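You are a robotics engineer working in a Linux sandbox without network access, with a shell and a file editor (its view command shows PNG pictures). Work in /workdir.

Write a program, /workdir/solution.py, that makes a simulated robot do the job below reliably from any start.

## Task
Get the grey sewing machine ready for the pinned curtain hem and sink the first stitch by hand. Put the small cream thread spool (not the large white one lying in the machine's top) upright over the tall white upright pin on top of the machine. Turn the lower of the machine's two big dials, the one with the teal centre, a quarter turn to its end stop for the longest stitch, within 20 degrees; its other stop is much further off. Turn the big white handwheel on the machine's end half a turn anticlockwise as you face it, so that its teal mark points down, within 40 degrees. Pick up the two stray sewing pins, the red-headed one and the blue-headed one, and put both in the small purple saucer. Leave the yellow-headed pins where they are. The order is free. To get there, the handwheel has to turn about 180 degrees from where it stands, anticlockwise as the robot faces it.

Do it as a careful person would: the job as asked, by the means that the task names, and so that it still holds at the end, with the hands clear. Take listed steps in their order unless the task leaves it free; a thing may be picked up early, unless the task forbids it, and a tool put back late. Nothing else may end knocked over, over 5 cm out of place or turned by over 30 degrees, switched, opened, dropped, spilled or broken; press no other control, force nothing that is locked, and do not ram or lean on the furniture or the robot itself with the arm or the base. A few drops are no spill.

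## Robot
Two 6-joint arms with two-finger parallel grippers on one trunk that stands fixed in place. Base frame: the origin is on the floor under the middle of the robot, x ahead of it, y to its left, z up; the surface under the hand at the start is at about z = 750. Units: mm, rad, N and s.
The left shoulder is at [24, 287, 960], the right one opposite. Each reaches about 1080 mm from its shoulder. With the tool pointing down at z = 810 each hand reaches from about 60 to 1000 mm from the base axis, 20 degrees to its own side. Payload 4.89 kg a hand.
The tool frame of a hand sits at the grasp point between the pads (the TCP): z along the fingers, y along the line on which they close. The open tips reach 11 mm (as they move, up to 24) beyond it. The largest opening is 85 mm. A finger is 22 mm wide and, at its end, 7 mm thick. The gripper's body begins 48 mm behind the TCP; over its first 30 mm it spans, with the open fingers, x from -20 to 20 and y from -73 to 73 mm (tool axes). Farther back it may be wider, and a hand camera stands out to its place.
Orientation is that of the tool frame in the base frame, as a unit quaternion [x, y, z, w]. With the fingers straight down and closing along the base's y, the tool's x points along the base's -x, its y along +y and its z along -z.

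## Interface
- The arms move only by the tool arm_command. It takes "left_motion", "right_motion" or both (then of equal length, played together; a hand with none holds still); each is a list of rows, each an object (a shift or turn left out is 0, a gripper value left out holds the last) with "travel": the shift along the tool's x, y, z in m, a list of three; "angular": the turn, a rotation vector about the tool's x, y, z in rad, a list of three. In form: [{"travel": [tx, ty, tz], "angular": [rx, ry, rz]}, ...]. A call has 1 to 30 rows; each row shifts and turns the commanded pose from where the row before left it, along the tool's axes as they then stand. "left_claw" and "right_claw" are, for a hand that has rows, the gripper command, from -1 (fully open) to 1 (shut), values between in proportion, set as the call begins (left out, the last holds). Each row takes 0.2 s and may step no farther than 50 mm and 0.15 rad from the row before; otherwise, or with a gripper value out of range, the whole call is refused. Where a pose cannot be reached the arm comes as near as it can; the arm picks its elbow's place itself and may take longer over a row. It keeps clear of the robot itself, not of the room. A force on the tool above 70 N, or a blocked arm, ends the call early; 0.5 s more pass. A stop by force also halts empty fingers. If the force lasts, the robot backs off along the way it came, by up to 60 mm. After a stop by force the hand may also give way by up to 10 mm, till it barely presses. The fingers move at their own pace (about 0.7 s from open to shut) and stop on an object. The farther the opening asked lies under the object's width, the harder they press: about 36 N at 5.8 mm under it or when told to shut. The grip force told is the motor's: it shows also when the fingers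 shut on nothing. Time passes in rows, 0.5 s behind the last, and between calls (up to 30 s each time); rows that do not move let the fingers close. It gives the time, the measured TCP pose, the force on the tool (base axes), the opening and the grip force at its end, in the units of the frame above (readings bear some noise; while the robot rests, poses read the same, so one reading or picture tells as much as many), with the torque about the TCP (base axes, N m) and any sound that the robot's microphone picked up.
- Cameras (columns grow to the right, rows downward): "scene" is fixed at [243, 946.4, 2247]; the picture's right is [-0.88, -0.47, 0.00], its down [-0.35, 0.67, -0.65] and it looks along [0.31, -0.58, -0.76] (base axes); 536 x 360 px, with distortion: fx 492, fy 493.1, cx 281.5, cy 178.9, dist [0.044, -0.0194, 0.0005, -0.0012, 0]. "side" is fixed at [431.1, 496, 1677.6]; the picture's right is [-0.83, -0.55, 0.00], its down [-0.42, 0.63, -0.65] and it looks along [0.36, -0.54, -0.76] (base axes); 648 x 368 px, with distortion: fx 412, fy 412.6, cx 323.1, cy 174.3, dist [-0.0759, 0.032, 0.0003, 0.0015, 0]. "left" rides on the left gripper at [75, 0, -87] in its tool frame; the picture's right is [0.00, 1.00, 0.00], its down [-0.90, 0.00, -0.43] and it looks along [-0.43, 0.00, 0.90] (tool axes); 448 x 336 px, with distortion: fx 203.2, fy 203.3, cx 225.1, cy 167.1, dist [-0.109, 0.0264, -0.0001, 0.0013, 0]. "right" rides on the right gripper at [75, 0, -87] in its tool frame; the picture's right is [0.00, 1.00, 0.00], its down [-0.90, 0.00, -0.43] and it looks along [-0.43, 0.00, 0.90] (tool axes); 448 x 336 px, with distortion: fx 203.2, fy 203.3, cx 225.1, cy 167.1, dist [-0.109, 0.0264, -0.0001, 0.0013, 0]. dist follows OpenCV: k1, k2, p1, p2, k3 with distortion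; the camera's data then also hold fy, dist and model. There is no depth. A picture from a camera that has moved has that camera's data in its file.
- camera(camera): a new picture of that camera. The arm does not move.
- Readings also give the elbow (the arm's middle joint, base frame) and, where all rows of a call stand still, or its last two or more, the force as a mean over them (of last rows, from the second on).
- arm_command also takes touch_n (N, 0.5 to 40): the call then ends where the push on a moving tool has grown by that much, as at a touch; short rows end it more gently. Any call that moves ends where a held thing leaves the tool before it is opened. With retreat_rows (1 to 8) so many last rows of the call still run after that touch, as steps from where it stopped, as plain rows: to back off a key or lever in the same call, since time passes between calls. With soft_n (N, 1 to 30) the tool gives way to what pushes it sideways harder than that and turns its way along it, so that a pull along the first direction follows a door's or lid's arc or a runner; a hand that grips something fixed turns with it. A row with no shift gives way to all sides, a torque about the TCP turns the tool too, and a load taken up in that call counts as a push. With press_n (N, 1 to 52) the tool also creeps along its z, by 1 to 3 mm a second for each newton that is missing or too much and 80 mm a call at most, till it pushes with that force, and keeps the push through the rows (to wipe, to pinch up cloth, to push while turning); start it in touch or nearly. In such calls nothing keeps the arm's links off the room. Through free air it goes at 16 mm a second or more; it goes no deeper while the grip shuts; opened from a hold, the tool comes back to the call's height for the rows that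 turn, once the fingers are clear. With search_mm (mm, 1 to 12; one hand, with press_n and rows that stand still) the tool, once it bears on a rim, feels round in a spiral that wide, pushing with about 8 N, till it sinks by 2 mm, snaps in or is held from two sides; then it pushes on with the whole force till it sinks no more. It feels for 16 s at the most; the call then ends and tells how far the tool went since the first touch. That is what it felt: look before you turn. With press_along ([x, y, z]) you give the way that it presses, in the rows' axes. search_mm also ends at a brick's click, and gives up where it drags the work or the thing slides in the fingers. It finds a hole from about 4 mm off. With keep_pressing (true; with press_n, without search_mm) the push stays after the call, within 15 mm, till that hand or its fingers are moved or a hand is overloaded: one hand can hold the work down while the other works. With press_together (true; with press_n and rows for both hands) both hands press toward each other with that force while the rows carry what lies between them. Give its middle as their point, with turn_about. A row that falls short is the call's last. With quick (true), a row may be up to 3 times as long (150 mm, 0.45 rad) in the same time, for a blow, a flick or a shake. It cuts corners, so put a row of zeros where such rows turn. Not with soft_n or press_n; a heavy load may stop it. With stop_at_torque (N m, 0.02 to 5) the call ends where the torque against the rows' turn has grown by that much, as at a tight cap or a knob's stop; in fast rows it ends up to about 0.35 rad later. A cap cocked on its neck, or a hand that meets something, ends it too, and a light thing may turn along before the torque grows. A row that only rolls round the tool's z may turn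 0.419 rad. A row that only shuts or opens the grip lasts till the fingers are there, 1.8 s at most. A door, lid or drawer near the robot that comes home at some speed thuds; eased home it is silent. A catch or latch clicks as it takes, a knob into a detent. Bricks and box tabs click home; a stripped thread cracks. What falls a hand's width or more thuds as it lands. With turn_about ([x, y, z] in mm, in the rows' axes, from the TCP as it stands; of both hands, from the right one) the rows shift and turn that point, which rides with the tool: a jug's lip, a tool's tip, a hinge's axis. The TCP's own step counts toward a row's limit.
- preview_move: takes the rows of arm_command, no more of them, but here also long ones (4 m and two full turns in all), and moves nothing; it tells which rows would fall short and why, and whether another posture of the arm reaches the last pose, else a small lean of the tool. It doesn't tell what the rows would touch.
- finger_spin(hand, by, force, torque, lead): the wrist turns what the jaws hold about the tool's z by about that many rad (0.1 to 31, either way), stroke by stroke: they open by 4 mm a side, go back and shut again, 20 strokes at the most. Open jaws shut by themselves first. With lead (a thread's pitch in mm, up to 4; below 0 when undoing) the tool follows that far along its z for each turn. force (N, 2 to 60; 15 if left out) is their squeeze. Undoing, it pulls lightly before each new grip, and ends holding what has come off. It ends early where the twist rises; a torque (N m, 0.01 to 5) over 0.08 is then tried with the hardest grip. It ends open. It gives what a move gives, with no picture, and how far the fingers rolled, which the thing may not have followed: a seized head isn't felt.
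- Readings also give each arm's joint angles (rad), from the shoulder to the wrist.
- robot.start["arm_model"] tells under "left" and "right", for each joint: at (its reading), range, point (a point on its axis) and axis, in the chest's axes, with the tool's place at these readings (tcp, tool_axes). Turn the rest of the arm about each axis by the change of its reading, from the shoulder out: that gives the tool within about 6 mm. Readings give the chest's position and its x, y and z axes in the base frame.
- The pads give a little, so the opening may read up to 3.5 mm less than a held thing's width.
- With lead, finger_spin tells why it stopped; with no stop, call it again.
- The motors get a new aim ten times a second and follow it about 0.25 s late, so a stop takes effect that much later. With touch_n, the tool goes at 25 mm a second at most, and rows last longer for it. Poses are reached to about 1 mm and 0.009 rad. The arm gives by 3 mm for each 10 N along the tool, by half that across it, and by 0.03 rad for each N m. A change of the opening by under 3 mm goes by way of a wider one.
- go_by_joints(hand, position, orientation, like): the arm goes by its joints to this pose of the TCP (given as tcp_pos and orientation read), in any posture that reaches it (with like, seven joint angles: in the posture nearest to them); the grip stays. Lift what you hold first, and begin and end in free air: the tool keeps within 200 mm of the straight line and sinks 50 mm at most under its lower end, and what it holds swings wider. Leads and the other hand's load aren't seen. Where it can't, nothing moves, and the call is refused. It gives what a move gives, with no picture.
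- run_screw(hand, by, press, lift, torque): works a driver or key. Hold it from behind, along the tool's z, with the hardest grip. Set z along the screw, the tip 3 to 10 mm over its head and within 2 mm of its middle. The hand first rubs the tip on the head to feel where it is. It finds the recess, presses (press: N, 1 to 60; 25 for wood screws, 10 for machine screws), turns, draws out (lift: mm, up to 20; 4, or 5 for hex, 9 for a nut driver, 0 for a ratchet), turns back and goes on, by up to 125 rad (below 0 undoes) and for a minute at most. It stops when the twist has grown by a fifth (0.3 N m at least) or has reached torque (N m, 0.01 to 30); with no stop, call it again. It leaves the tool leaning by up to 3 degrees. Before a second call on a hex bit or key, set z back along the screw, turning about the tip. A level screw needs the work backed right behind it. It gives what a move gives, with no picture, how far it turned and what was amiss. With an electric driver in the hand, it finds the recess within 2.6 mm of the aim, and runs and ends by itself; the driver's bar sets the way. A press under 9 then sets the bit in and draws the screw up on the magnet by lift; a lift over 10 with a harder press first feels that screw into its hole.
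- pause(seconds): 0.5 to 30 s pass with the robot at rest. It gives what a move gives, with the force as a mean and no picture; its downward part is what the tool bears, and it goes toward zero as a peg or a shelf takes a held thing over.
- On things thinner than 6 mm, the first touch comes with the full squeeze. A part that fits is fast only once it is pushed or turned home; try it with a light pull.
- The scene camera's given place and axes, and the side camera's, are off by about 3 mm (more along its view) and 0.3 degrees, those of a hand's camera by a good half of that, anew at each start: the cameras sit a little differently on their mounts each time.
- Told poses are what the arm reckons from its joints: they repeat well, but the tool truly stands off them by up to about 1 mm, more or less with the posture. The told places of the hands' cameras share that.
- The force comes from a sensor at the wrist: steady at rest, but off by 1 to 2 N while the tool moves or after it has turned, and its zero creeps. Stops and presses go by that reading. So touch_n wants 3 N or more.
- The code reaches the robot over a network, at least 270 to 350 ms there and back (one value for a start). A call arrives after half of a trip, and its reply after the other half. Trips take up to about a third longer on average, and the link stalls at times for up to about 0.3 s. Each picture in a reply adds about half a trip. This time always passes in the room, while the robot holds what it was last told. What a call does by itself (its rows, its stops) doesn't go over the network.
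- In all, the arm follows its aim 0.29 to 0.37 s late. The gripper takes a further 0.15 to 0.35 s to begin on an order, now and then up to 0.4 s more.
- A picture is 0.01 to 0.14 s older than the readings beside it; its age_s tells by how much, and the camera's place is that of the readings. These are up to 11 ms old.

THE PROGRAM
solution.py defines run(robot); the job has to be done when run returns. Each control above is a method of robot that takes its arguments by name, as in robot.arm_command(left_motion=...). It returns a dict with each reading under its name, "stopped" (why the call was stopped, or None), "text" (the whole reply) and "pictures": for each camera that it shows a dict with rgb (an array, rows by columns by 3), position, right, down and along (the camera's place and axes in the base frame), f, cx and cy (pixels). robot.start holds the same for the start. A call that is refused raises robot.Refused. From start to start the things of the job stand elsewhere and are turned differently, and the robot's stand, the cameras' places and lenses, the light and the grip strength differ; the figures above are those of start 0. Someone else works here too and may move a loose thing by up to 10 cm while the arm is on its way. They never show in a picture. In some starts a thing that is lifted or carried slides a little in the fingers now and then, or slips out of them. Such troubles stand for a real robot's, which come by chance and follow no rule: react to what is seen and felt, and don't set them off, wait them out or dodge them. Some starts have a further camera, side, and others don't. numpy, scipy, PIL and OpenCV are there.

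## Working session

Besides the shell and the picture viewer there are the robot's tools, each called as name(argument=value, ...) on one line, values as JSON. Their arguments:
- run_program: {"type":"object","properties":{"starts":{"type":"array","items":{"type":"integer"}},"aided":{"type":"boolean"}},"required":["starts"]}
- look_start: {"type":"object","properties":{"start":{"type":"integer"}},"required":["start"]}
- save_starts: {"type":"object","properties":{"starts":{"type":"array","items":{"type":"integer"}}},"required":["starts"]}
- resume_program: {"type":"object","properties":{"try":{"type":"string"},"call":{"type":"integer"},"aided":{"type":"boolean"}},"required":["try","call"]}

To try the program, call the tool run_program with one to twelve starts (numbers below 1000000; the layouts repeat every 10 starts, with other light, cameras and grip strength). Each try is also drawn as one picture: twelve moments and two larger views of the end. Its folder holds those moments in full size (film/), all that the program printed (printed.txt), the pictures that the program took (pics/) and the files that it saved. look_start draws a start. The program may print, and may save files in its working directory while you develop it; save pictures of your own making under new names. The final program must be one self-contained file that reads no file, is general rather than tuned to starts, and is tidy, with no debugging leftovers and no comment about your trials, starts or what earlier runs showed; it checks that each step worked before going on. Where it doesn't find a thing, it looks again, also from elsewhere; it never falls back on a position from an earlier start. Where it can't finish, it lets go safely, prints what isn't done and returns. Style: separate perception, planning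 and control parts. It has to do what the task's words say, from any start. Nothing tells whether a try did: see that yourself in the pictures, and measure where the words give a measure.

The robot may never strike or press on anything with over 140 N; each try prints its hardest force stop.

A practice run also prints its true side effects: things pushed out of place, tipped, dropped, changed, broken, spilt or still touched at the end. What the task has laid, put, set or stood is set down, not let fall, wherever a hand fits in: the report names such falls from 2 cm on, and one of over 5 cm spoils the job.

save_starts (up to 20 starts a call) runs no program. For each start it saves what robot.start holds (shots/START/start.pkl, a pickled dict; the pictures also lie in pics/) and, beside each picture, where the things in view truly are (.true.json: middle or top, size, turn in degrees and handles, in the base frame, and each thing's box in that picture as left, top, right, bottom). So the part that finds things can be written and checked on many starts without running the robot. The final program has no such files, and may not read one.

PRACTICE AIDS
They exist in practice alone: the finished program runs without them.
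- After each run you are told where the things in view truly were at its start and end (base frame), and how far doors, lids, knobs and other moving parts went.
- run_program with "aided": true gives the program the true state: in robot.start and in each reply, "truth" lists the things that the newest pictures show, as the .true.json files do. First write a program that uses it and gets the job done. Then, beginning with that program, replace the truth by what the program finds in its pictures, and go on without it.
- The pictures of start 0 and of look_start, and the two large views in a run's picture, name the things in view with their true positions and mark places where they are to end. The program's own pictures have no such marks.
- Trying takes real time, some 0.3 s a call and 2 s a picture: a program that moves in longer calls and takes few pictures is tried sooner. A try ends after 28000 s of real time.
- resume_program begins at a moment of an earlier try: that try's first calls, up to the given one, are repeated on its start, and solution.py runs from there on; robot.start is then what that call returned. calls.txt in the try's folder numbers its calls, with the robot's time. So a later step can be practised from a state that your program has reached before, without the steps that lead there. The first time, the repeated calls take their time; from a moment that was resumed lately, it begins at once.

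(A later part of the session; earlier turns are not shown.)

```bash
cd /workdir; cat src/30_ctl.py
```

```text
# ======================================================================================
# Control
# ======================================================================================

class Trouble(Exception):
    """A step could not go on as planned."""


class OutOfReach(Trouble):
    """No arm can get there."""


class Body:
    """Moves the arm that is at work, works its gripper and takes pictures."""

    def __init__(self, robot):
        self.robot, self.reading, self.hand = robot, robot.start, "right"
        self.arms = {hand: Arm(hand, robot.start) for hand in HANDS}
        self.mounts = {hand: [] for hand in HANDS}
        self.held = None  # the loose thing in the working hand, in its tool frame
        self.lost_at = None  # about where a thing last went missing

    def pose(self, hand=None):
        hand = hand or self.hand
        return Pose(np.array(self.reading[hand + "_tcp_pos"], float),
                    Rotation.from_quat(self.reading[hand + "_orientation"]).as_matrix())

    def joints(self, hand=None):
        return np.delete(self.reading[(hand or self.hand) + "_joint angles"], 2)

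    def width(self, hand=None):
        return float(np.clip(self.reading[(hand or self.hand) + "_width"], 0, OPEN))

    def view(self, camera, picture):
        """The picture as a View; one that shows the open gripper also tells where its camera truly sits."""
        if camera not in HANDS:
            return View(picture)
        pose, mounts = self.pose(camera), self.mounts[camera]
        mount = find_mount(picture, pose) if len(mounts) < 3 and self.width(camera) > OPEN - 1 else None
        if mount is not None:
            mounts.append(mount)
        return View(picture, pose.p + pose.R @ np.median(mounts, axis=0) if mounts else None)

    def look(self, camera=None):
        camera = camera or self.hand
        return self.view(camera, self.robot.camera(camera=camera)["pictures"][camera])

    def follow(self, poses, width=None, **options):
        """Plays one row for each pose. Returns why the motion ended early, or None."""
        if width is not None:
            options[self.hand + "_claw"] = float(np.clip(1 - 2 * width / OPEN, -1, 1))
        for first in range(0, len(poses), 30):
            way = [self.pose()] + poses[first:first + 30]
            rows = [{"travel": (a.R.T @ (b.p - a.p) / 1000).tolist(),
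                     "angular": Rotation.from_matrix(a.R.T @ b.R).as_rotvec().tolist()} for a, b in zip(way, way[1:])]
            try:
                self.reading = self.robot.arm_command(**{self.hand + "_motion": rows}, **options)
            except self.robot.Refused as refusal:
                raise Trouble(f"a move was refused ({refusal})") from refusal
            if self.held and self.width() < 0.4:
                self.held, self.lost_at = None, way[len(way) // 2].p if not self.reading["stopped"] else self.pose().p
                raise Trouble("it slipped from the fingers")
            if self.reading["stopped"]:
                return self.reading["stopped"]
        return None

    def move(self, poses, width=None):
        """Follows poses through what should be free air."""
        stopped = self.follow(poses, width)
        if stopped or np.linalg.norm(self.pose().p - poses[-1].p) > 20:
            raise Trouble(stopped or "the arm fell short of its aim")

    def line(self, goal, speed=100.0, width=None):
        """Moves straight to goal at about speed mm/s."""
        self.move(between(self.pose(), goal, 0.2 * speed, 0.1), width)

    def feel(self, goal, force, speed=25.0):
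        """Moves straight toward goal. Returns whether a touch of that force ended the move."""
        return bool(self.follow(between(self.pose(), goal, 0.2 * speed, 0.1), touch_n=force))

    def press_down(self, force, **options):
        pose = self.pose()
        self.follow([pose] * 3, press_n=force, press_along=(pose.R.T @ -Z).tolist(), **options)

    def grip(self, width):
        """Opens or shuts the fingers. Returns the opening that they come to."""
        self.follow([self.pose()], width)
        return self.width()

    def let_go(self, width, away):
        self.held = None
        self.grip(width)
        self.line(away)

    def along(self, route, width=None, speed=170.0):
        """Moves through a list of postures."""
        arm, poses = self.arms[self.hand], []
        for a, b in zip(route, route[1:]):
            fine = arm.poses(np.linspace(a, b, 21))
            shift = max(np.linalg.norm(g.p - f.p) for f, g in zip(fine, fine[1:]))
            spin = max(Rotation.from_matrix(f.R.T @ g.R).magnitude() for f, g in zip(fine, fine[1:]))
            count = math.ceil(max(20 * shift / (0.2 * speed), 20 * spin / 0.125, np.abs(b - a).max() / 0.14, 1))
            poses += arm.poses(np.linspace(a, b, count + 1))[1:]
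        self.move(poses, width)


class Bench:
    """Keeps what is known of the work place, takes the arms around it and looks for things on it."""

    def __init__(self, body):
        self.body, self.machine = body, None
        self.seen = {}  # the loose things on the table, as last seen
        self.spool_placed = False

    def room(self, hand, touching=None):
        """The room as it is for that hand once it is at work; touching names the thing that it may meet."""
        other = HANDS[hand == "left"]
        posture = self.body.joints(other) if hand == self.body.hand else PARKED
        return Room(self.body.arms[hand], self.machine, self.body.arms[other].balls(posture, OPEN),
                    self.loose_balls(touching), self.spool_placed, touching)

    def loose_balls(self, without=None):
        return [ball for name, thing in self.seen.items() if name != without for ball in cover(thing)]

    def use(self, hand):
        """Puts that hand to work; the other waits parked."""
        if hand != self.body.hand:
            self.park()
            self.body.hand = hand

    def park(self):
        self.go_posture(PARKED, OPEN)

    def go_posture(self, posture, width=None):
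        body = self.body
        route = self.room(body.hand).route(body.joints(), posture, max(body.width(), width or 0), 15 if isinstance(body.held, Pin) else 28)
        if route is None:
            raise OutOfReach("there is no clear way for the arm")
        body.along(route, width)

    def go(self, pose, width=None):
        self.go_posture(self.body.arms[self.body.hand].joints([pose])[0], width)

    def choose(self, options, width, finger_gap=2.0, touching=None):
        """The poses of the best option. Where only the other hand can follow one and nothing is held, that hand takes over."""
        for hand in sorted(HANDS, key=lambda hand: hand != self.body.hand)[:1 if self.body.held else 2]:
            option = self.room(hand, touching).choose(options, width, finger_gap)
            if option:
                self.use(hand)
                return option.poses
        raise OutOfReach("it is out of reach")

    def see(self, target, dip, distance, azimuth=None):
        """A picture of target, toward an azimuth counted from the machine's, or else from the shoulder's side (degrees)."""
        if azimuth is None:
            toward = math.atan2(*(target - self.body.arms[self.body.hand].base)[1::-1])
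        else:
            toward = self.machine.yaw + azimuth * DEG
        pose, = self.choose(view_options(target, toward / DEG, dip, distance), OPEN, 20)
        self.go(pose, None if self.body.held else OPEN)
        return self.body.look()

    def first_views(self):
        """The pictures of the start; after them, new ones with the arms out of the way; after those, ones from a hand."""
        pictures = self.body.robot.start["pictures"]
        views = {camera: self.body.view(camera, picture) for camera, picture in pictures.items()}
        fixed = [camera for camera in views if camera not in HANDS]
        yield from (views[camera] for camera in fixed)
        self.use("left")
        self.park()
        yield from (self.body.look(camera) for camera in fixed)
        for y in (-200, 200):
            yield self.see(np.array([750, y, TABLE + 100]), 45, 600)

    def locate_machine(self):
        """Finds the machine roughly from afar, then exactly from a corner that shows handwheel, dials and post."""
        for view in self.first_views():
            rough = find_machine(view, (750, 0), 600)
            if rough:
                self.machine = rough
                self.use("left")
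                exact = find_machine(self.see(rough.place([40, 30, 190]), 25, 330, -35), rough.place(DIAL_FACE), 60)
                if exact:
                    self.machine = exact
                    return
        raise Trouble("the sewing machine was not found")

    def scan(self, spot):
        """Looks down on the table about spot and notes the loose things there."""
        view = self.see(spot, 75, 240)
        for name, finder in FINDERS.items():
            thing = None if name == "spool" and self.spool_placed else finder(view, spot, 220)
            if thing:
                self.seen[name] = thing

    def inspect(self, name):
        """Looks closely at where a thing was last seen, and follows it if it has moved. Returns whether it is there."""
        for _ in range(3):
            if name not in self.seen:
                break
            place = self.seen[name][0]
            view = self.see(place, 63, 190 if name == "spool" else 165)
            if self.check(name, view, 45):
                return True
        return False

    def check(self, name, view, leeway):
        """Updates a thing's place from a picture that should show it. Returns whether it has stayed within leeway."""
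        place = self.seen.pop(name)[0]
        thing = FINDERS[name](view, place, 30) or FINDERS[name](view, place, 140)
        if not thing:
            self.body.lost_at = place
            return False
        self.seen[name] = thing
        return np.linalg.norm(thing[0] - place) <= leeway

    def seek(self, name):
        """Returns a thing as seen from close by; searches the table if it isn't where it was last seen."""
        if self.inspect(name):
            return self.seen[name]
        for spot in search_spots(self.machine, self.body.lost_at):
            with suppress(OutOfReach):
                self.scan(spot)
                if self.inspect(name):
                    return self.seen[name]
        raise Trouble(f"the {name} is nowhere to be seen")
```

```bash
cd /workdir; cat src/40_job.py
```

```text
class SpoolStep:
    """Stands the spool over the post on the machine's top."""
    goal = "the spool on its pin"
    POST_TILTS, TABLE_TILTS = (30, 35, 38, 25), (30, 20, 38, 10, 45, -45, -55)

    def __init__(self, bench):
        self.bench, self.body = bench, bench.body

    def attempt(self):
        bench = self.bench
        if not bench.spool_placed:
            bench.use("right")
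            if not self.take(bench.seek("spool")):
                self.put_down()
                raise Trouble("the spool had to be stood where the other grip is possible")
            self.thread_on()
            if spool_on_post(self.body.look(), bench.machine):
                return
        if not spool_on_post(bench.see(bench.machine.place(POST_SEAT + 28 * Z), 20, 220, -40), bench.machine):
            bench.spool_placed = False
            raise Trouble("the spool is not on the pin")

    def holding(self, spool, pose):
        """The spool in the tool frame, centred by the pads, with its foot as the end away from the hand."""
        centre, axis = in_hand(pose, spool)
        return Spool(centre * (X + Z), unit(axis * (X + Z)) * -np.sign(axis[2]))

    def plan_grip(self, spool):
        """The poses of a grip, and whether the spool can go to the post in that grip."""
        bench, seat = self.bench, self.bench.machine.place(POST_SEAT)
        for hand, tilt in itertools.product(reversed(HANDS), self.POST_TILTS):
            grip = bench.room(hand, "spool").choose(spool_grips(spool, [tilt]), 60)
            if grip and bench.room(hand, "post").choose(spool_settings(self.holding(spool, grip.poses[1]), seat, 72), 50):
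                bench.use(hand)
                return grip.poses, True
        return bench.choose(spool_grips(spool, self.TABLE_TILTS), 60, touching="spool"), False

    def take(self, spool):
        """Picks the spool up. Returns whether it can go straight to the post."""
        bench, body = self.bench, self.body
        (above, grip, lifted), direct = self.plan_grip(spool)
        bench.go(above, 60)
        if not bench.check("spool", body.look(), 8):
            raise Trouble("the spool has moved")
        now = bench.seen["spool"]
        shift = now.centre - spool.centre
        if body.feel(shifted(grip, shift), 6) or abs(body.grip(0) - 2 * SPOOL_RADIUS) > 4:
            body.let_go(60, above)
            raise Trouble("the fingers missed the spool")
        body.held = self.holding(bench.seen.pop("spool"), body.pose())
        body.line(shifted(lifted, shift), 70)
        return direct

    def hover(self):
        """Brings the spool upright over the post, going by a picture of both. Returns the poses (above, down, withdrawn)."""
        bench, body, machine = self.bench, self.body, self.bench.machine
        for look in range(4):
            near, above, down, withdrawn = bench.choose(spool_settings(body.held, machine.place(POST_SEAT), 72), 50, touching="post")
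            off = np.linalg.norm(above.p - body.pose().p)
            if look and off < 6:
                return above, down, withdrawn
            if off > 30:
                bench.go(near)
            body.line(above)
            view = body.look()
            machine = refit_machine(view, seat_edges, machine)
            body.held = find_held_spool(view, body.pose(), body.held) or body.held
        raise Trouble("the spool keeps shifting in the fingers")

    def thread_on(self):
        """Lowers the spool over the post, feeling for the bore where it catches, and lets go."""
        body = self.body
        for search in (5, 8, 10):
            above, down, withdrawn = self.hover()
            body.line(shifted(above, -8 * Z), 50)
            body.feel(shifted(down, -3 * Z), 4, 20)
            if body.pose().p[2] > down.p[2] + 48:
                body.press_down(6, search_mm=search)
            for _ in range(3):
                if 4 < body.pose().p[2] - down.p[2] <= 48:
                    body.press_down(6, soft_n=2)
            if body.pose().p[2] < down.p[2] + 18:
                self.bench.spool_placed = True
                return body.let_go(50, withdrawn)
            body.line(shifted(body.pose(), (above.p[2] - body.pose().p[2]) * Z), 40)
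        raise Trouble("the spool doesn't go over the pin")

    def put_down(self):
        """Stands the held spool on a free part of the table."""
        bench, body = self.bench, self.body
        for spot in free_spots(bench.machine, bench.loose_balls()):
            setting = bench.room(body.hand).choose(spool_settings(body.held, spot, 20), 60)
            if setting:
                near, above, down, withdrawn = setting.poses
                bench.go(near)
                body.line(above)
                body.feel(shifted(down, -6 * Z), 4, 15)
                bench.seen["spool"] = Spool(spot + SPOOL_HEIGHT / 2 * Z, Z)
                return body.let_go(60, withdrawn)
        raise Trouble("there is no place to stand the spool")


class KnobStep:
    """Turns a knob by its rim, stroke by stroke, until a picture shows it at the wanted angle."""

    def __init__(self, bench):
        self.bench, self.body = bench, bench.body

    def turn_by(self, name, face, outward, depth, angle, stop_torque):
        """Turns clockwise by angle, or up to a stop."""
        bench, body = self.bench, self.body
        for hand in HANDS:
            plan = plan_strokes(bench.room(hand, name), face, outward, depth, angle)
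            if plan:
                break
        else:
            raise Trouble(f"the {name} is out of reach")
        tilt, first, stroke = plan
        clocks = np.linspace(first, first + stroke, 2 + int(abs(stroke) / self.row_angle))
        grips = [knob_grip(face, outward, tilt, clock, depth) for clock in clocks]
        bench.use(hand)
        bench.go(shifted(grips[0], 30 * outward), 80)
        try:
            if body.feel(grips[0], 8):
                raise Trouble(f"the fingers met the {name} before they were around it")
            for number in range(round(angle / stroke)):
                if number:
                    body.grip(78)
                    body.move(grips[::2][::-1])
                if abs(body.grip(0) - 2 * DIAL_RADIUS) > 5:
                    raise Trouble(f"the fingers missed the {name}")
                if body.follow(grips[1:], stop_at_torque=stop_torque):
                    break
        finally:
            body.let_go(80, shifted(body.pose(), 30 * outward))


class DialStep(KnobStep):
    """The longest stitch is set when the dial's last numeral stands at the top; it gets there clockwise."""
    goal, row_angle = "the stitch length dial at its stop", 2 * DEG

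    def read(self):
        """The machine's place as the dial shows it, and how far the dial has still to turn."""
        for azimuth, dip in ((-60, 20), (-75, 32), (-50, 10)):
            view = self.bench.see(self.bench.machine.place(DIAL_FACE), dip, 190, azimuth)
            machine = refit_machine(view, dial_edges, self.bench.machine)
            clock = read_dial(view, machine)
            if clock is not None:
                return machine, (60 * DEG - clock) % (2 * math.pi) - 60 * DEG
        raise Trouble("the dial can't be read")

    def attempt(self):
        self.bench.use("left")
        machine, to_go = self.read()
        if to_go > 7 * DEG:
            self.turn_by("dial", machine.place(DIAL_FACE), machine.v, 13, to_go + 4 * DEG, 0.5)
            machine, to_go = self.read()
        if to_go > 7 * DEG:
            raise Trouble(f"the dial is {to_go / DEG:.0f} degrees short of its stop")


class WheelStep(KnobStep):
    """The handwheel goes anticlockwise until its mark points down."""
    goal, row_angle = "the handwheel's mark pointing down", 6 * DEG

    def read(self):
        """How far the handwheel has still to turn."""
        for azimuth, dip in ((-10, 10), (-25, 20), (0, 25)):
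            clock = read_wheel(self.bench.see(self.bench.machine.place(WHEEL_FACE), dip, 190, azimuth), self.bench.machine)
            if clock is not None:
                return (clock - 135 * DEG) % (2 * math.pi) - 45 * DEG
        raise Trouble("the handwheel's mark can't be seen")

    def attempt(self):
        self.bench.use("left")
        machine, to_go = self.bench.machine, self.read()
        if abs(to_go) > 22 * DEG:
            self.turn_by("wheel", machine.place(WHEEL_FACE), -machine.u, 19, -to_go, 1.0)
            to_go = self.read()
        if abs(to_go) > 22 * DEG:
            raise Trouble(f"the mark is {to_go / DEG:.0f} degrees short of pointing down")


class PinsStep:
    """Brings the stray pins to the saucer until a picture shows both in it."""
    goal = "both stray pins in the saucer"

    def __init__(self, bench):
        self.bench, self.body = bench, bench.body
        self.inside = {}  # the pins in the saucer, placed from its foot

    def attempt(self):
        self.bench.use("left")
        for colour in self.missing():
            self.take(colour + " pin")
            self.inside[colour] = self.lay_in_saucer()
        missing = self.missing()
        if missing:
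            raise Trouble("not seen in the saucer: " + ", ".join(missing))

    def missing(self):
        """Looks into the saucer and returns the colours that aren't there; one that ought to be is looked for twice."""
        bench, found = self.bench, {}
        saucer = bench.seek("saucer")
        for view in (self.body.look, lambda: bench.see(saucer.foot, 85, 175)):
            view = view()
            for colour in PIN_COLOURS:
                pin = find_pin_in_saucer(colour, view, saucer)
                if pin:
                    found[colour] = Pin(pin.head - saucer.foot, pin.shaft)
            if set(found) >= set(self.inside):
                break
        self.inside = found
        return [colour for colour in PIN_COLOURS if colour not in found]

    def take(self, name):
        """Sets the fingertips on the table on either side of the pin's head and pinches it."""
        bench, body = self.bench, self.body
        pin = bench.seek(name)
        above, grip = bench.choose(pin_grips(pin), 20, -3, name)
        bench.go(above, 20)
        if not bench.check(name, body.look(), 4):
            raise Trouble(f"the {name} has moved")
        shift = bench.seen[name].head - pin.head
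        body.line(shifted(grip, shift + 6 * Z))
        body.feel(shifted(grip, shift - 4 * Z), 3, 5)
        body.line(shifted(body.pose(), 0.3 * Z))
        if not 0.4 < body.grip(0) < 6:
            body.let_go(20, above)
            raise Trouble(f"the fingers missed the {name}")
        body.held = in_hand(body.pose(), Pin(bench.seen.pop(name).head, pin.shaft))
        body.line(above, 60)

    def lay_in_saucer(self):
        """Lays the held pin in the saucer, where a look from just above shows it. Returns the pin, placed from the saucer's foot."""
        bench, body = self.bench, self.body
        for _ in range(4):
            saucer = bench.seen.get("saucer") or bench.seek("saucer")
            others = [Pin(saucer.foot + pin.head, pin.shaft) for pin in self.inside.values()]
            above, low = bench.choose(pin_releases(body.held, saucer, others), 20, touching="saucer")
            bench.go(above)
            if bench.check("saucer", body.look(), 10):
                body.feel(shifted(low, bench.seen["saucer"].foot - saucer.foot), 3)
                pin = in_room(shifted(low, -saucer.foot), body.held)
                body.let_go(11, above)
                return pin
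        raise Trouble("the saucer keeps moving")

    def put_down(self):
        """Lays the held pin on the table under the hand."""
        start = self.body.pose()
        self.body.feel(shifted(start, (TABLE - start.p[2]) * Z), 3)
        self.body.let_go(20, start)


def carry_out(step, tries):
    """Attempts a step until it is done, each time with empty hands. Returns the last trouble if it never is."""
    trouble = None
    for _ in range(tries):
        try:
            return step.attempt()
        except Trouble as error:
            trouble = error
            print(f"Working on {step.goal}: {trouble}")
        if step.body.held:
            with suppress(Trouble):
                step.put_down()
    return trouble


def run(robot):
    bench = Bench(Body(robot))
    steps = [(SpoolStep(bench), 8), (DialStep(bench), 4), (WheelStep(bench), 4), (PinsStep(bench), 12)]
    undone = {step.goal: "it was not begun" for step, _ in steps}
    try:
        bench.locate_machine()
        for spot in search_spots(bench.machine)[:2]:
            bench.scan(spot)
        for step, tries in steps:
            undone[step.goal] = carry_out(step, tries)
        bench.park()
    except Trouble as trouble:
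        print(f"Stopped: {trouble}")
    for goal, reason in undone.items():
        print(f"Not done: {goal}, since {reason}" if reason else f"Done: {goal}")
```

```bash
cd /workdir; cat src/20_kin.py src/14_things.py
```

```text
# ======================================================================================
# Planning
# ======================================================================================

DOWN = np.diag([-1.0, 1.0, -1.0])
PARKED = np.array([-0.05, -0.45, 1.45, 1.0, 1.57, 0.0])

Option = namedtuple("Option", "cost poses")


def tip_reach(width):
    """How far the fingertips stand beyond the TCP; they swing on 57.5 mm links."""
    return math.sqrt(57.5 ** 2 - (width / 2 - 5.5) ** 2) - 33.0


def leaning(azimuth, tilt, roll=0.0):
    """Tool axes, tilted from straight down toward an azimuth; at roll 0 the camera is behind."""
    return turn(Z, azimuth) @ turn(Y, -tilt) @ DOWN @ turn(Z, roll)


def viewing(target, azimuth, dip, distance, roll=0.0):
    """The pose from which the hand's camera looks at target."""
    R = turn(heading(azimuth, dip), roll) @ leaning(azimuth, math.pi / 2 - dip - CAMERA_PITCH)
    return Pose(target - distance * heading(azimuth, dip) - R @ CAMERA_AT, R)


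def between(a, b, step=15.0, twist=0.06):
    """Poses along the straight way from a to b, without a."""
    spin = Rotation.from_matrix(a.R.T @ b.R).as_rotvec()
    n = max(1, math.ceil(np.linalg.norm(b.p - a.p) / step), math.ceil(np.linalg.norm(spin) / twist))
    parts = np.arange(1, n + 1) / n
    turns = Rotation.from_rotvec(np.outer(parts, spin)).as_matrix()
    return [Pose(a.p + t * (b.p - a.p), a.R @ R) for t, R in zip(parts, turns)]


def hand_balls(width):
    """Balls (x, y, z, radius in the tool frame) that cover the hand; the fingers' come first."""
    tip, half = tip_reach(width), width / 2
    finger = [(6.5, half + 3.5, tip - 4.5, 4.5), (-6.5, half + 3.5, tip - 4.5, 4.5), (0, half + 5, tip - 16, 10),
              (0, half + 7, tip - 31, 12), (0, half + 14, tip - 50, 19), (0, 0.4 * half + 38, -58, 21), (0, 40, -80, 21)]
    body = [(0, 0, -85, 36), (0, 0, -112, 43), (0, 0, -145, 44), (0, 0, -180, 44), (0, 0, -215, 44), (0, 0, -255, 44),
            (-42, 0, -102, 28), (55, 0, -113, 20), (81, 10, -100, 23), (81, -10, -100, 23)]
    return np.array([(x, side * y, z, r) for x, y, z, r in finger for side in (1, -1)] + body, float)


class Arm:
    """Kinematics of one arm, elbow up. The left arm is reckoned as the mirror image of the right."""
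    UPPER, FORE, SIDE, WRIST, HAND = 425.0, 392.0, 134.0, 100.0, 242.0

    def __init__(self, hand, start):
        model = start["arm_model"][hand]
        self.mirror = np.array([1.0, -1.0 if hand == "left" else 1.0, 1.0])
        self.base = np.add(start["chest position"], model["point"][0])
        self.low, self.high = (np.delete(model["range"], 2, axis=0) + [0.12, -0.12]).T
        self.low[2], self.high[2] = 0.25, 2.6
        self.low[4], self.high[4] = 0.35, 2.65

    def joints(self, poses):
        """Joint angles for each pose; NaN where it is out of reach."""
        p = (np.array([pose.p for pose in poses]) - self.base) * self.mirror
        R = np.array([pose.R for pose in poses]) * np.outer(self.mirror, self.mirror)
        wrist = p - self.HAND * R[:, :, 2]
        radius = np.hypot(wrist[:, 0], wrist[:, 1])
        with np.errstate(invalid="ignore"):
            pan = np.arctan2(wrist[:, 1], wrist[:, 0]) - np.arcsin(np.minimum(self.SIDE / radius, 1))
            R = turn(Z, -pan) @ R
            swing = np.arccos(np.clip(R[:, 1, 2], -1, 1))
            pitch = np.arctan2(-R[:, 0, 2], -R[:, 2, 2])
            out = np.sqrt(radius ** 2 - self.SIDE ** 2) - self.WRIST * np.cos(pitch)
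            up = wrist[:, 2] + self.WRIST * np.sin(pitch)
            elbow = np.arccos((out ** 2 + up ** 2 - self.UPPER ** 2 - self.FORE ** 2) / (2 * self.UPPER * self.FORE))
        lift = np.arctan2(out, up) - np.arctan2(self.FORE * np.sin(elbow), self.UPPER + self.FORE * np.cos(elbow))
        rest = (turn(Y, pitch) @ turn(X, math.pi / 2 - swing) @ DOWN).transpose(0, 2, 1) @ R
        q = np.column_stack([pan, lift, elbow, lift + elbow - pitch, swing, np.arctan2(rest[:, 1, 0], rest[:, 0, 0])])
        q[~np.all((q >= self.low) & (q <= self.high), axis=1)] = np.nan
        return q

    def _chain(self, q):
        """Elbow, wrist joint, wrist centre and the arm plane's normal (mirrored, from the base), and the tool axes."""
        pan = turn(Z, q[:, 0])
        pitch = pan @ turn(Y, q[:, 1] + q[:, 2] - q[:, 3])
        elbow = self.UPPER * (pan @ turn(Y, q[:, 1]))[:, :, 2]
        knuckle = elbow + self.FORE * (pan @ turn(Y, q[:, 1] + q[:, 2]))[:, :, 2]
        wrist = knuckle + self.SIDE * pan[:, :, 1] + self.WRIST * pitch[:, :, 0]
        return elbow, knuckle, wrist, pan[:, :, 1], pitch @ turn(X, math.pi / 2 - q[:, 4]) @ DOWN @ turn(Z, q[:, 5])

    def poses(self, q):
        _, _, wrist, _, R = self._chain(np.atleast_2d(q))
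        p = self.base + (wrist + self.HAND * R[:, :, 2]) * self.mirror
        return [Pose(*pose) for pose in zip(p, R * np.outer(self.mirror, self.mirror))]

    def balls(self, q, width):
        """Centres (posture by ball by 3) and radii of balls that cover the hand, then the arm's links."""
        elbow, knuckle, wrist, side, R = self._chain(np.atleast_2d(q))
        hand = hand_balls(width)
        centres = [(wrist + self.HAND * R[:, :, 2])[:, None] + np.einsum("nij,kj->nki", R, hand[:, :3])]
        radii = [hand[:, 3]]
        for a, b, radius, count in ((knuckle + 134 * side, wrist, 46, 4), (knuckle - 28 * side, knuckle + 95 * side, 50, 4),
                                    (elbow + 7 * side, knuckle + 7 * side, 42, 14), (elbow + 20 * side, elbow + 150 * side, 62, 4),
                                    (138 * side, elbow + 138 * side, 55, 9)):
            centres.append(a[:, None] + np.linspace(0, 1, count)[:, None] * (b - a)[:, None])
            radii.append(np.full(count, radius))
        return self.base + np.concatenate(centres, axis=1) * self.mirror, np.concatenate(radii)

    def strain(self, q):
        """A cost for postures with a joint near its limit or a far-turned wrist."""
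        to_limit = np.minimum(q - self.low, self.high - q).min(axis=-1)
        return 50 * np.maximum(0, 0.15 - to_limit) + np.abs(q[..., 5]) + np.abs(q[..., 4] - math.pi / 2)


def box_distance(points, low, high):
    outside = np.maximum(np.asarray(low) - points, points - np.asarray(high))
    return np.linalg.norm(np.maximum(outside, 0), axis=-1) + np.minimum(outside.max(axis=-1), 0)


class Room:
    """What one arm has to keep clear of: table, machine, the things behind it, loose things and the other arm."""
    MACHINE = {"bed": ((0, -62, 0), (328, 93, 85)), "body": ((0, -62, 0), (332, 54, 286)),
               "wheel": ((-28, -34, 192), (0, 34, 260)), "dial": ((36, 54, 98), (105, 81, 168)),
               "upper dial": ((36, 54, 202), (89, 74, 254)), "winder": ((5, -5, 286), (95, 28, 307)),
               "large spool": ((75, -58, 286), (285, 28, 307)), "post": ((33, -39, 286), (41, -31, 346)),
               "plug": ((-110, -60, 0), (0, -10, 50)), "hem": ((185, 54, 0), (380, 170, 85)),
               "levers": ((180, 54, 200), (330, 72, 270))}
    SPOOL_ON_POST = {"post": ((22, -50, 286), (52, -20, 346))}
    # The monitor and the dress forms stand in a row behind the machine, square to the table.
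    BACKDROP_TURN = 10.3 * DEG
    BACKDROP = (((-432, -290, 0), (20, -150, 427)), ((-325, -290, 0), (-90, -95, 25)), ((20, -600, 0), (400, -190, 480)))
    FINGERS, HAND = 14, 24

    def __init__(self, arm, machine, other_balls, loose=(), spool_placed=False, touching=None):
        self.arm, self.machine, self.other = arm, machine, other_balls
        self.loose = list(loose)
        self.boxes = {**self.MACHINE, **(self.SPOOL_ON_POST if spool_placed else {})}
        self.boxes.pop(touching, None)

    def gaps(self, q, width):
        """Free space around each ball of the arm, posture by ball."""
        centres, radii = self.arm.balls(q, width)
        gap = centres[..., 2] - TABLE
        gap[:, self.FINGERS:] -= 20
        if self.machine is not None:
            local = self.machine.local(centres)
            square = local @ turn(Z, self.BACKDROP_TURN)
            for points, boxes in ((local, self.boxes.values()), (square, self.BACKDROP)):
                for low, high in boxes:
                    gap = np.minimum(gap, box_distance(points, low, high))
        for centre, radius in self.loose:
            gap = np.minimum(gap, np.linalg.norm(centres - centre, axis=-1) - radius)
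        others, other_radii = self.other
        apart = cdist(centres.reshape(-1, 3), others[0]) - other_radii - 25
        gap = np.minimum(gap, apart.min(axis=1).reshape(gap.shape))
        camera, forearm = slice(self.HAND - 2, self.HAND), slice(self.HAND + 4, self.HAND + 22)
        own = np.linalg.norm(centres[:, camera, None] - centres[:, None, forearm], axis=-1) - radii[forearm]
        gap[:, camera] = np.minimum(gap[:, camera], own.min(axis=2))
        return gap - radii

    def slack(self, poses, width, finger_gap=2.0):
        """By how much a run of poses keeps more than the needed distance; -inf if the arm can't follow it."""
        q = self.arm.joints(poses)
        if np.isnan(q).any() or np.abs(np.diff(q, axis=0)).max(initial=0) > 1.2:
            return -math.inf
        gap = self.gaps(q, width).min(axis=0)
        return min(gap[:self.FINGERS].min() - finger_gap, gap[self.FINGERS:self.HAND].min() - 8, gap[self.HAND:].min() - 20)

    def choose(self, options, width, finger_gap=2.0):
        """The cheapest Option that the arm can follow, or None; tight spots and strained postures cost extra."""
        q = self.arm.joints([pose for option in options for pose in option.poses]).reshape(len(options), -1, 6)
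        costs = np.array([option.cost for option in options]) + self.arm.strain(q).max(axis=1)
        best = None
        for index in np.argsort(costs):
            if np.isnan(costs[index]) or (best is not None and costs[index] >= best.cost):
                break
            slack = self.slack(options[index].poses, width, finger_gap)
            cost = costs[index] + 0.5 * max(0.0, 12 - slack)
            if slack >= 0 and (best is None or cost < best.cost):
                best = Option(cost, options[index].poses)
        return best

    def route(self, start, goal, width, margin):
        """A list of postures whose straight joins keep clear of the room, or None."""
        ends = self.gaps(np.array([start, goal]), width)

        def free(a, b):
            q = np.linspace(a, b, 2 + int(np.abs(b - a).max() / 0.03))
            need = np.full((len(q), ends.shape[1]), margin)
            for end, gap in zip((start, goal), ends):
                need = np.minimum(need, gap - 3 + 40 * np.abs(q - end)[:, :3].max(axis=1, keepdims=True))
            return bool(np.all(self.gaps(q, width) >= need))

        if free(start, goal):
            return [start, goal]
        random = np.random.default_rng(0)

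        def near(centre, spread):
            q = centre + spread * (random.normal(size=6) * [0.6, 0.6, 0.8, 0.8, 0.6, 0] - [0, 0.8, 0, 0, 0, 0])
            return np.clip(q, self.arm.low, self.arm.high)

        exits, entries = [start], [goal]
        for spread in np.linspace(0.1, 0.7, 150):
            part = random.uniform(0, 0.5)
            a, b = near(start + part * (goal - start), spread), near(goal + part * (start - goal), spread)
            if free(start, a):
                exits.append(a)
                for entry in [goal] + entries[:0:-1][:4]:
                    if free(a, entry):
                        return [start, a, entry, goal]
            if free(b, goal):
                entries.append(b)
                for way_out in [start] + exits[:0:-1][:4]:
                    if free(way_out, b):
                        return [start, way_out, b, goal]
        return None


def bluer(step):
    return np.maximum(step[..., 2], 0)


def rim_contrast(image, inner, outer, enough):
    """For each pixel, from 0 to 1: how far all round the image is higher at radius inner than at radius outer."""
    return np.clip(np.nan_to_num(around(image, inner, 16) - around(image, outer, 16)) / enough, 0, 1).mean(axis=0)


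def table_tone(view):
    """The table's colour in this picture: the middle one of its warm, fairly bright pixels."""
    tones = np.log(view.rgb[::4, ::4].reshape(-1, 3) + 10)
    warmth = np.minimum(tones[:, 0] - tones[:, 2], 0.3) + 0.2 * (tones[:, 0] > 4.3)
    return np.median(tones[warmth >= np.quantile(warmth, 0.9)], axis=0)


def strictness(half):
    """A small window holds few chances of a false match, so less evidence will do there."""
    return np.interp(half, (30, 140), (0.78, 1.0))


def find_saucer(view, centre, half):
    """The purple saucer, if it shows within half of centre."""
    def rim(place):
        return [(view, arc(view.eye, np.append(place, TABLE + SAUCER_HEIGHT - 1), Z, SAUCER_RADIUS, 48), bluer)]

    sheet = level_sheet(centre, half + 46, 2.0, TABLE + SAUCER_HEIGHT)
    blue = smooth(view.tones(sheet) @ [0, -0.75, 1], 0.8)
    for middle, _ in peaks(sheet, smooth(rim_contrast(blue, SAUCER_RADIUS / 2 - 2.5, SAUCER_RADIUS / 2 + 2.5, 0.2), 1), 0.4, 5):
        place, support = fit(rim, middle[:2], np.full(2, 10.0))
        inside = arc(view.eye, np.append(place, middle[2]), Z, 0.85 * SAUCER_RADIUS, 24).points
        tones = np.nan_to_num(view.tones(inside) - table_tone(view))
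        if support > 0.57 * strictness(half) and np.median(tones @ [0.5, -1, 0.5]) > 0.06 and np.median(tones @ [0, -1, 1]) > 0.2:
            return Saucer(np.append(place, TABLE))
    return None


def spool_ends(spool):
    return spool.centre - SPOOL_HEIGHT / 2 * spool.axis, spool.centre + SPOOL_HEIGHT / 2 * spool.axis


def silhouette_edges(view, spool):
    """The spool's two sides and, of each end's rim, the half that bounds it in the picture."""
    parts = [flanks(view.eye, *spool_ends(spool), THREAD_RADIUS, 8)]
    for end, outward in zip(spool_ends(spool), (-spool.axis, spool.axis)):
        facing = np.sum((view.eye - end) * outward, axis=-1)[..., None, None] > 0
        parts.append(arc(view.eye, end, outward, SPOOL_RADIUS, 10, 180 * facing - 75, 180 * facing + 75))
    return [(view, joined(*parts), different)]


def standing_edges(view, place):
    top = np.append(place, TABLE + SPOOL_HEIGHT)
    return [(view, arc(view.eye, top, Z, SPOOL_RADIUS, 24, 70, 290), different), (view, arc(view.eye, top, Z, 3.4, 10), darker),
            (view, arc(view.eye, top - 2 * Z, Z, SPOOL_RADIUS, 8, -60, 60), brighter),
            (view, flanks(view.eye, top - 20 * Z, top - (SPOOL_HEIGHT - 4) * Z, THREAD_RADIUS, 6), different),
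            (view, arc(view.eye, top - (SPOOL_HEIGHT - 1.5) * Z, Z, SPOOL_RADIUS, 12, -80, 80), brighter)]


def held_edges(view, spool):
    """What shows of the spool between the fingers: its foot beyond them, and its top rim."""
    foot, top = spool_ends(spool)
    beyond = joined(arc(view.eye, foot, spool.axis, SPOOL_RADIUS, 16, -90, 90),
                    arc(view.eye, foot + 3 * spool.axis, spool.axis, SPOOL_RADIUS, 2, -170, 170),
                    flanks(view.eye, foot + 7 * spool.axis, foot + 16 * spool.axis, THREAD_RADIUS, 3))
    return [(view, beyond, different), (view, arc(view.eye, top, spool.axis, SPOOL_RADIUS, 24), different)]


def fit_best(model, guesses, spread, count):
    """Fits the model from the best-looking guess of each of the count best-looking rows of guesses."""
    scores = sum(edge_score(view, outline, kind, 2.5) for view, outline, kind in model(np.concatenate(guesses)))
    scores = scores.reshape(len(guesses), -1)
    fits = [fit(model, guesses[row][scores[row].argmax()], spread, (2, 2)) for row in np.argsort(-scores.max(axis=1))[:count]]
    return max(fits, key=lambda result: result[1])


def find_standing_spool(view, centre, half):
    """Looks for the spool's bright top with the dark bore in it."""
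    sheet = level_sheet(centre, half + 20, 1.5, TABLE + SPOOL_HEIGHT)
    light = smooth((view.tones(sheet) - table_tone(view)).mean(axis=-1), 0.8)
    face = np.sort(around(light, 6), axis=0)[1]
    for top, _ in peaks(sheet, np.minimum(face, 0.5) * np.maximum(face - light, 0), 0.03, 8):
        place, support = fit(lambda place: standing_edges(view, place), top[:2], np.full(2, 3.0), (3, 2))
        if support > 0.6 * strictness(half):
            return Spool(np.append(place, TABLE + SPOOL_HEIGHT / 2), Z)
    return None


def find_lying_spool(view, centre, half):
    """Looks for a pale patch amid bare table, with the silhouette of a spool on its side."""
    def lying(place):
        return Spool(place * (X + Y) + (TABLE + SPOOL_RADIUS) * Z, turn(Z, place[..., 2]) @ X)

    sheet = level_sheet(centre, half + 44, 2.0, TABLE + SPOOL_RADIUS)
    tones = view.tones(sheet) - table_tone(view)
    light = smooth(tones.mean(axis=-1), 3)
    wood = (np.ptp(tones, axis=-1) < 0.2) & (np.abs(light + 0.15) < 0.45)
    ringed = np.nan_to_num(around(wood.astype(float), 20, 16)).mean(axis=0)
    shifts = np.arange(-14, 15, 2.0)
    for middle, _ in peaks(sheet, smooth(np.minimum(light, 0.5), 4) * smooth(np.maximum(ringed - 0.4, 0), 2), 0.14 * strictness(half) ** 3, 3):
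        guesses = [grid(middle[0] + shifts, middle[1] + shifts, [azimuth * DEG]) for azimuth in range(0, 180, 10)]
        place, support = fit_best(lambda place: silhouette_edges(view, lying(place)), guesses, np.array([3, 3, 0.15]), 2)
        if support > 0.63 * strictness(half):
            return lying(place)
    return None


def find_spool(view, centre, half):
    return find_standing_spool(view, centre, half) or find_lying_spool(view, centre, half)


def find_held_spool(view, pose, held):
    """How the spool sits in the hand now, having perhaps slid or swung between the pads; None if it isn't clear."""
    def slid(by):
        return Spool(held.centre + by * (X + Z), turn(Y, by[..., 1]) @ held.axis)

    shifts = np.arange(-12, 12.1)
    guesses = [grid(shifts, [swing * DEG], shifts) for swing in range(-24, 25, 4)]
    by, support = fit_best(lambda by: held_edges(view, in_room(pose, slid(by))), guesses, np.array([3, 0.1, 3]), 5)
    return slid(by) if support > 0.78 else None


def spool_on_post(view, machine):
    """Whether the spool stands over its post, all the way down."""
    seated = machine.place(POST_SEAT + SPOOL_HEIGHT / 2 * Z)
    off, support = fit(lambda off: silhouette_edges(view, Spool(seated + off, Z)), np.zeros(3), np.array([1.5, 1.5, 5]), (4, 2, 2))
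    bare = edge_score(*post_edges(view, machine)[0], gap=4) > 0.5
    return support > 0.55 and abs(off[2]) < 5 and not bare


def tint(colours, colour):
    """How red, or how blue, colours are; yellow, white and grey count as neither."""
    return colours @ {"red": [1, -1.6, 0.6], "blue": [-0.4, -0.6, 1]}[colour] / (colours.mean(axis=-1) + 30)


def find_head(view, colour, centre, half, least):
    """The clearest small lone dot of a colour, level with centre, that stands out by least or more."""
    sheet = level_sheet(centre, half + 8, 1.0, centre[2])
    dots, table = smooth(tint(view.colours(sheet), colour), 0.8), table_tone(view)
    ground = np.maximum(around(dots, 5).max(axis=0), around(dots, 7.5, 16).max(axis=0))
    for head, _ in peaks(sheet, dots - np.maximum(ground, tint(np.exp(table), colour)), least, 4):
        beside_finger = (view.tones(arc(view.eye, head, Z, 7, 16).points) - table).mean(axis=-1).min() < -0.9
        if not beside_finger:
            patch = level_sheet(head, 4, 0.25, centre[2]).reshape(-1, 3)
            weight = np.nan_to_num(tint(view.colours(patch), colour))
            weight = np.maximum(weight - (weight.max() + np.median(weight)) / 2, 0) + 1e-9
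            return weight @ patch / weight.sum()
    return None


def shaft_scores(view, head):
    """For each of SHAFT_WAYS: how clearly a thin line runs that way from a pin's head."""
    along, beside = np.arange(5, PIN_LENGTH - 2, 1.0), np.cross(Z, SHAFT_WAYS)[:, None]
    line = head - 1.2 * Z + SHAFT_WAYS[:, None] * along[:, None]
    gap = max(1.8, 2.2 * view.pixel_size(head)[0])
    middle, left, right = (view.tones(line + aside * beside) for aside in (0, gap, -gap))
    to_left, to_right = (cv2.blur(np.nan_to_num(middle - side), (5, 1)) for side in (left, right))
    ridge = np.where(to_left * to_right > 0, np.sign(to_left) * np.minimum(np.abs(to_left), np.abs(to_right)), 0)
    return np.tanh(different(ridge) / 0.08).mean(axis=1)


def find_pin(colour, view, centre, half):
    """The pin with a head of that colour, lying on the table."""
    head = find_head(view, colour, np.append(centre[:2], TABLE + PIN_HEAD_RADIUS), half, 0.18 * strictness(half))
    return None if head is None else Pin(head, SHAFT_WAYS[shaft_scores(view, head).argmax()])


def find_pin_in_saucer(colour, view, saucer):
    head = find_head(view, colour, saucer.foot + 6 * Z, 32, 0.08)
    if head is None or np.linalg.norm(head - saucer.foot) > 35:
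        return None
    return Pin(head, SHAFT_WAYS[shaft_scores(view, head).argmax()])


FINDERS = {"spool": find_spool, "saucer": find_saucer, **{colour + " pin": partial(find_pin, colour) for colour in PIN_COLOURS}}
```

```bash
cd /workdir; cat src/10_view.py; cat mk.sh; ls dev tmp | head -80; cat dev/spy.py dev/drop.py 2>/dev/null
```

```text
# ======================================================================================
# Perception
# ======================================================================================

SHAFT_WAYS = np.array([heading(azimuth * DEG) for azimuth in range(360)])

# Points on a thing's outline and, for each, the way out of the thing, square to the line of sight.
Outline = namedtuple("Outline", "points out")


class View:
    """A picture and the geometry of the camera that took it."""

    def __init__(self, picture, eye=None):
        self.rgb = cv2.GaussianBlur(np.asarray(picture["rgb"], np.float32), (0, 0), 0.6)
        self.eye = np.asarray(picture["position"] if eye is None else eye, float)
        self.axes = unit(np.array([picture["right"], picture["down"], picture["along"]], float))
        self.focal = float(picture["f"])
        self.lens = np.array([[self.focal, 0, picture["cx"]], [0, picture.get("fy", self.focal), picture["cy"]], [0, 0, 1]])
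        self.bend = np.asarray(picture.get("dist", np.zeros(5)), float)

    def project(self, points):
        """Pixel places of points; those far outside the field of view go to -9."""
        local = (points - self.eye) @ self.axes.T
        x, y = np.moveaxis(local[..., :2] / np.maximum(local[..., 2:], 1e-3), -1, 0)
        k1, k2, p1, p2, k3 = self.bend
        r = x * x + y * y
        gain = 1 + r * (k1 + r * (k2 + r * k3))
        bent = np.stack([x * gain + 2 * p1 * x * y + p2 * (r + 2 * x * x), y * gain + 2 * p2 * x * y + p1 * (r + 2 * y * y)], -1)
        return np.where(r[..., None] < 3, bent * np.diag(self.lens)[:2] + self.lens[:2, 2], -9)

    def colours(self, points):
        """Red, green and blue where the points show; NaN outside the picture."""
        pixels = self.project(points).astype(np.float32).reshape(-1, 2)
        sheet = np.resize(pixels, (len(pixels) // 512 + 1, 512, 2))
        found = cv2.remap(self.rgb, sheet, None, cv2.INTER_LINEAR, borderValue=(math.nan,) * 3)
        return found.reshape(-1, 3)[:len(pixels)].reshape(np.shape(points))

    def tones(self, points):
        """Colours as logarithms, so that their differences don't depend on the light."""
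        return np.log(self.colours(points) + 10)

    def pixel_size(self, points):
        return np.linalg.norm(points - self.eye, axis=-1, keepdims=True) / self.focal

    def steps(self, outline, offsets, gap):
        """The relative fall in colour from inside to outside, over gap pixels, at pixel offsets across the outline."""
        across = (outline.out * self.pixel_size(outline.points))[..., None, :]
        inside, outside = (self.colours(outline.points[..., None, :] + across * (np.asarray(offsets) + side)[:, None])
                           for side in (-gap / 2, gap / 2))
        return np.nan_to_num((inside - outside) / ((inside + outside).mean(axis=-2, keepdims=True) / 2 + 20))


def brighter(step):
    return np.maximum(step.mean(axis=-1), 0)


def darker(step):
    return brighter(-step)


def different(step):
    return np.sqrt(np.square(step).mean(axis=-1) + 3 * step.var(axis=-1))


def joined(*outlines):
    return Outline(*(np.concatenate(part, axis=-2) for part in zip(*outlines)))


def outline_along(eye, points, tangents, outward):
    out = unit(np.cross(tangents, points - eye))
    return Outline(points, out * np.sign(np.sum(out * outward, axis=-1, keepdims=True)))


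def segment(eye, a, b, outward, count):
    a, b, outward = (np.asarray(v, float)[..., None, :] for v in (a, b, outward))
    return outline_along(eye, a + (b - a) * np.linspace(0.1, 0.9, count)[:, None], b - a, outward)


def toward_eye(eye, centre, axis):
    """The way from an axis to the eye, square to that axis, and the way square to both."""
    side = unit(np.cross(axis, eye - centre) + 1e-9)
    return np.cross(side, axis), side


def arc(eye, centre, axis, radius, count, first=-180, last=180):
    """Part of a circle; its angles (degrees) count from the side that is nearest to the eye."""
    near, side = (v[..., None, :] for v in toward_eye(eye, centre, axis))
    angles = (first + (last - first) * (np.arange(count)[:, None] + 0.5) / count) * DEG
    radial = np.cos(angles) * near + np.sin(angles) * side
    return outline_along(eye, centre[..., None, :] + radius * radial, np.cos(angles) * side - np.sin(angles) * near, radial)


def flanks(eye, a, b, radius, count):
    """The two straight sides of a cylinder from a to b."""
    near, side = toward_eye(eye, a, unit(b - a))
    lean = radius / np.maximum(np.sum((eye - a) * near, axis=-1, keepdims=True), 2 * radius)
    ways = [lean * near + sign * np.sqrt(1 - lean ** 2) * side for sign in (1, -1)]
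    return joined(*(segment(eye, a + radius * way, b + radius * way, way, count) for way in ways))


def edge_score(view, outline, kind, gap):
    """From 0 to 1: how well the picture bears out each of a stack of outlines."""
    return np.tanh(kind(view.steps(outline, [0], gap))[..., 0] / 0.25).mean(axis=-1)


def grid(*ranges):
    return np.stack(np.meshgrid(*ranges, indexing="ij"), axis=-1).reshape(-1, len(ranges))


def fit(model, guess, spread, reaches=(5, 3, 2, 2)):
    """Adjusts parameters until the model's outlines lie on edges of the pictures.

    model(parameters) lists (view, outline, kind of edge); spread is how well guess is known.
    Returns the parameters and the share of the outline that ends on an edge.
    """
    guess = best = np.asarray(guess, float)
    for reach in reaches:
        offsets, found = np.arange(-reach, reach + 0.01, 0.25), []
        for view, outline, kind in model(best):
            strength = kind(view.steps(outline, offsets, 2))
            peak = (strength * np.exp(-0.5 * (offsets / reach) ** 2)).argmax(axis=1)
            height = strength[np.arange(len(peak)), peak]
            crest = np.maximum(strength - 0.75 * height[:, None], 0) * (np.abs(offsets - offsets[peak, None]) <= 1.5) + 1e-9
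            edge = outline.points + outline.out * view.pixel_size(outline.points) * (crest @ offsets / crest.sum(axis=1))[:, None]
            found.append((unit(edge - view.eye), np.tanh((height / 0.1) ** 2)))
        trust = np.concatenate([weight for _, weight in found])

        def misses(parameters):
            return np.concatenate([view.focal * np.sum(outline.out * (rays - unit(outline.points - view.eye)), axis=1)
                                   for (view, outline, _), (rays, _) in zip(model(parameters), found)])

        for _ in range(4):
            miss = misses(best)
            slopes = np.column_stack([(misses(best + nudge) - miss) * 100 for nudge in np.diag(spread) / 100])
            weighted = slopes.T * trust / (1 + (miss / (0.3 * reach)) ** 2)
            best = best - spread * np.linalg.solve(weighted @ slopes + np.eye(len(best)), weighted @ miss + (best - guess) / spread)
    return best, float(np.mean(trust * (np.abs(misses(best)) < 1.0)))


def find_mount(picture, pose):
    """The true place of a hand's camera in the tool frame, from how the open gripper shows in its picture."""
    edges = [((8.9, 0, -50.3), (8.9, 8, -48.1), Z, 6), ((8.9, 8, -48.1), (8.9, 15.6, -48.1), Z, 6),
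             ((8.9, 15.6, -48.1), (8.9, 15.6, -50.7), Y, 4), ((19.8, 17.7, -63.4), (19.8, 31.2, -47.8), -Y, 12),
             ((-10.5, 42.5, -24.4), (-10.5, 42.5, 10.2), -X, 8), ((-10.5, 42.5, 10.2), (11.3, 42.6, 10.1), Z, 6)]
    view = View(picture, pose.p + pose.R @ CAMERA_AT)
    points, out = joined(*(segment(CAMERA_AT, side * a, side * b, side * outward, count)
                           for side in (X + Y + Z, X - Y + Z) for a, b, outward, count in edges))

    def gripper(mount):
        return Outline(view.eye + (points - mount[..., None, :]) @ pose.R.T, out @ pose.R.T)

    mounts = CAMERA_AT + grid(*[np.arange(-5, 5.1)] * 3)
    guess = mounts[edge_score(view, gripper(mounts), darker, 5).argmax()]
    mount, support = fit(lambda mount: [(view, gripper(mount), darker)], guess, np.full(3, 3.0), (4, 2, 2))
    return mount if support > 0.7 else None


#!/bin/bash
# ./mk.sh            final program;  ./mk.sh spy [extra]   with the logger
cd /workdir; python3 - "$@" <<'P'
import sys,glob,re
s='\n\n\n'.join(open(f).read().strip('\n') for f in sorted(glob.glob('src/*.py')))+'\n'
for a in sys.argv[1:]: s+=open(f'dev/{a}.py').read()
open('solution.py','w').write(s)
P
python3 -m py_compile solution.py; wc -l solution.py; date
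dev:
base.py
cam.py
dbg.py
drop.py
ds.py
e1.py
e2.py
e3.py
e4.py
e5.py
ed.py
fake.py
lib.py
mos.py
spy.py

tmp:
G.npy
G2.npy
a.py
b.py
b2.py
c.py
c2.py
c3.py
d.py
k.py
l.py
l2.py
l3.py
l4.py
left0.png
left1.png
mos.py
nom.py
ov.py
r.py
right0.png
right1.png
rows.pkl
scene0.png
scene1.png
side0.png
side1.png
src_old
t.py
z.png
z1.png
z2.png


# ---- development logger (not part of the final program)
import pickle as _pk, sys as _sys, traceback as _tb
LOG=open('log.txt','w',buffering=1)
def log(*a): LOG.write(' '.join(map(str,a))+'\n')
def _r(x):
    if isinstance(x,Machine): return 'M(%.1f %.1f %.1f %.3f)'%(*x.origin,x.yaw)
    if isinstance(x,tuple): return [_r(a) for a in x]
    if isinstance(x,(np.ndarray,float)): return np.round(x,2).tolist()
    return x
def _chain():
    f=_sys._getframe(2); n=[]
    while f and f.f_code.co_name not in('run','carry_out'): n.append(f.f_code.co_name); f=f.f_back
    return '.'.join(a.strip('<>') for a in n[::-1] if a not in('look','attempt','follow','move','along','go_posture','g'))
class Spy:
    def __init__(s,robot): s.r=robot; s.start=robot.start; s.Refused=robot.Refused; s.n=0; s.last={a:b for a,b in robot.start.items() if a!='pictures'}; s.truth=robot.start.get('truth')
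    def camera(s,camera):
        r=s.r.camera(camera=camera); s.n+=1; s.truth=r.get('truth')
        _pk.dump({'pic':r['pictures'][camera],'truth':r.get('truth'),'last':s.last},open(f'v{s.n:03d}_{camera}.pkl','wb'))
        log('#',_chain(),s.n,[(t['name'][-5:],t.get('centre'),t.get('yaw'),t.get('tilt')) for t in r.get('truth') or [] if t['name'] in('small saucer','thread spool')] or '')
        return r
    def __getattr__(s,name):
        def f(**k):
            r=getattr(s.r,name)(**k); s.n+=1; s.last={a:b for a,b in r.items() if a!='pictures'}
            h='right' if 'right_motion' in k or k.get('hand')=='right' else 'left'
            extra=[l for l in r['text'].split('\n') if not l.startswith(('left','right','chest','clock','stopped'))]
            log(s.n,r.get('clock'),_chain(),h[0].upper(),len(k.get(h+'_motion',[])),{a.replace(h+'_',''):(round(b,2) if isinstance(b,float) else b) for a,b in k.items() if 'motion' not in a and a!='press_along'} or '',r.get(h+'_tcp_pos'),'F',r.get(h+'_force'),'T',r.get(h+'_torque'),'w',r.get(h+'_width'),r.get(h+'_gripper_force'),('STOP '+r['stopped'].split(';')[0][15:]) if r['stopped'] else '',[e for e in extra if e] or '')
            return r
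        return f
def _wrap(name,fn):
    def g(*a,**k):
        x=fn(*a,**k); log('    ',name,a[0] if isinstance(a[0],str) else '',_r(x)); return x
    return g
for _n in 'find_mount find_machine refit_machine read_dial read_wheel find_held_spool spool_on_post find_pin_in_saucer plan_strokes'.split(): globals()[_n]=_wrap(_n,globals()[_n])
for _n in FINDERS: FINDERS[_n]=_wrap(_n,FINDERS[_n])
_print=print
def print(*a): _print(*a); log('PRINT',*a)
_run=run
def run(robot):
    try: _run(Spy(robot))
    except Exception: log('CRASH',_tb.format_exc()); raise
# practice only: lets the spool go during its first carry, then runs the spool step alone
_move=Body.move; _st={'n':0}
def move(self,poses,width=None):
    if isinstance(self.held,Spool) and len(poses)>8 and _st['n']==0:
        _st['n']=1; rng=np.random.default_rng(int(self.robot.start['left_tcp_pos'][0]*10))
        k=1+int(rng.uniform(0,.6)*len(poses)); _move(self,poses[:k]); log('DROP',self.pose().p)
        self.held=None; self.lost_at=self.pose().p; self.follow(poses[k:k+5],45); raise Trouble('dropped on purpose')
    return _move(self,poses,width)
Body.move=move
for _c in(DialStep,WheelStep,PinsStep): _c.attempt=lambda s:None
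```

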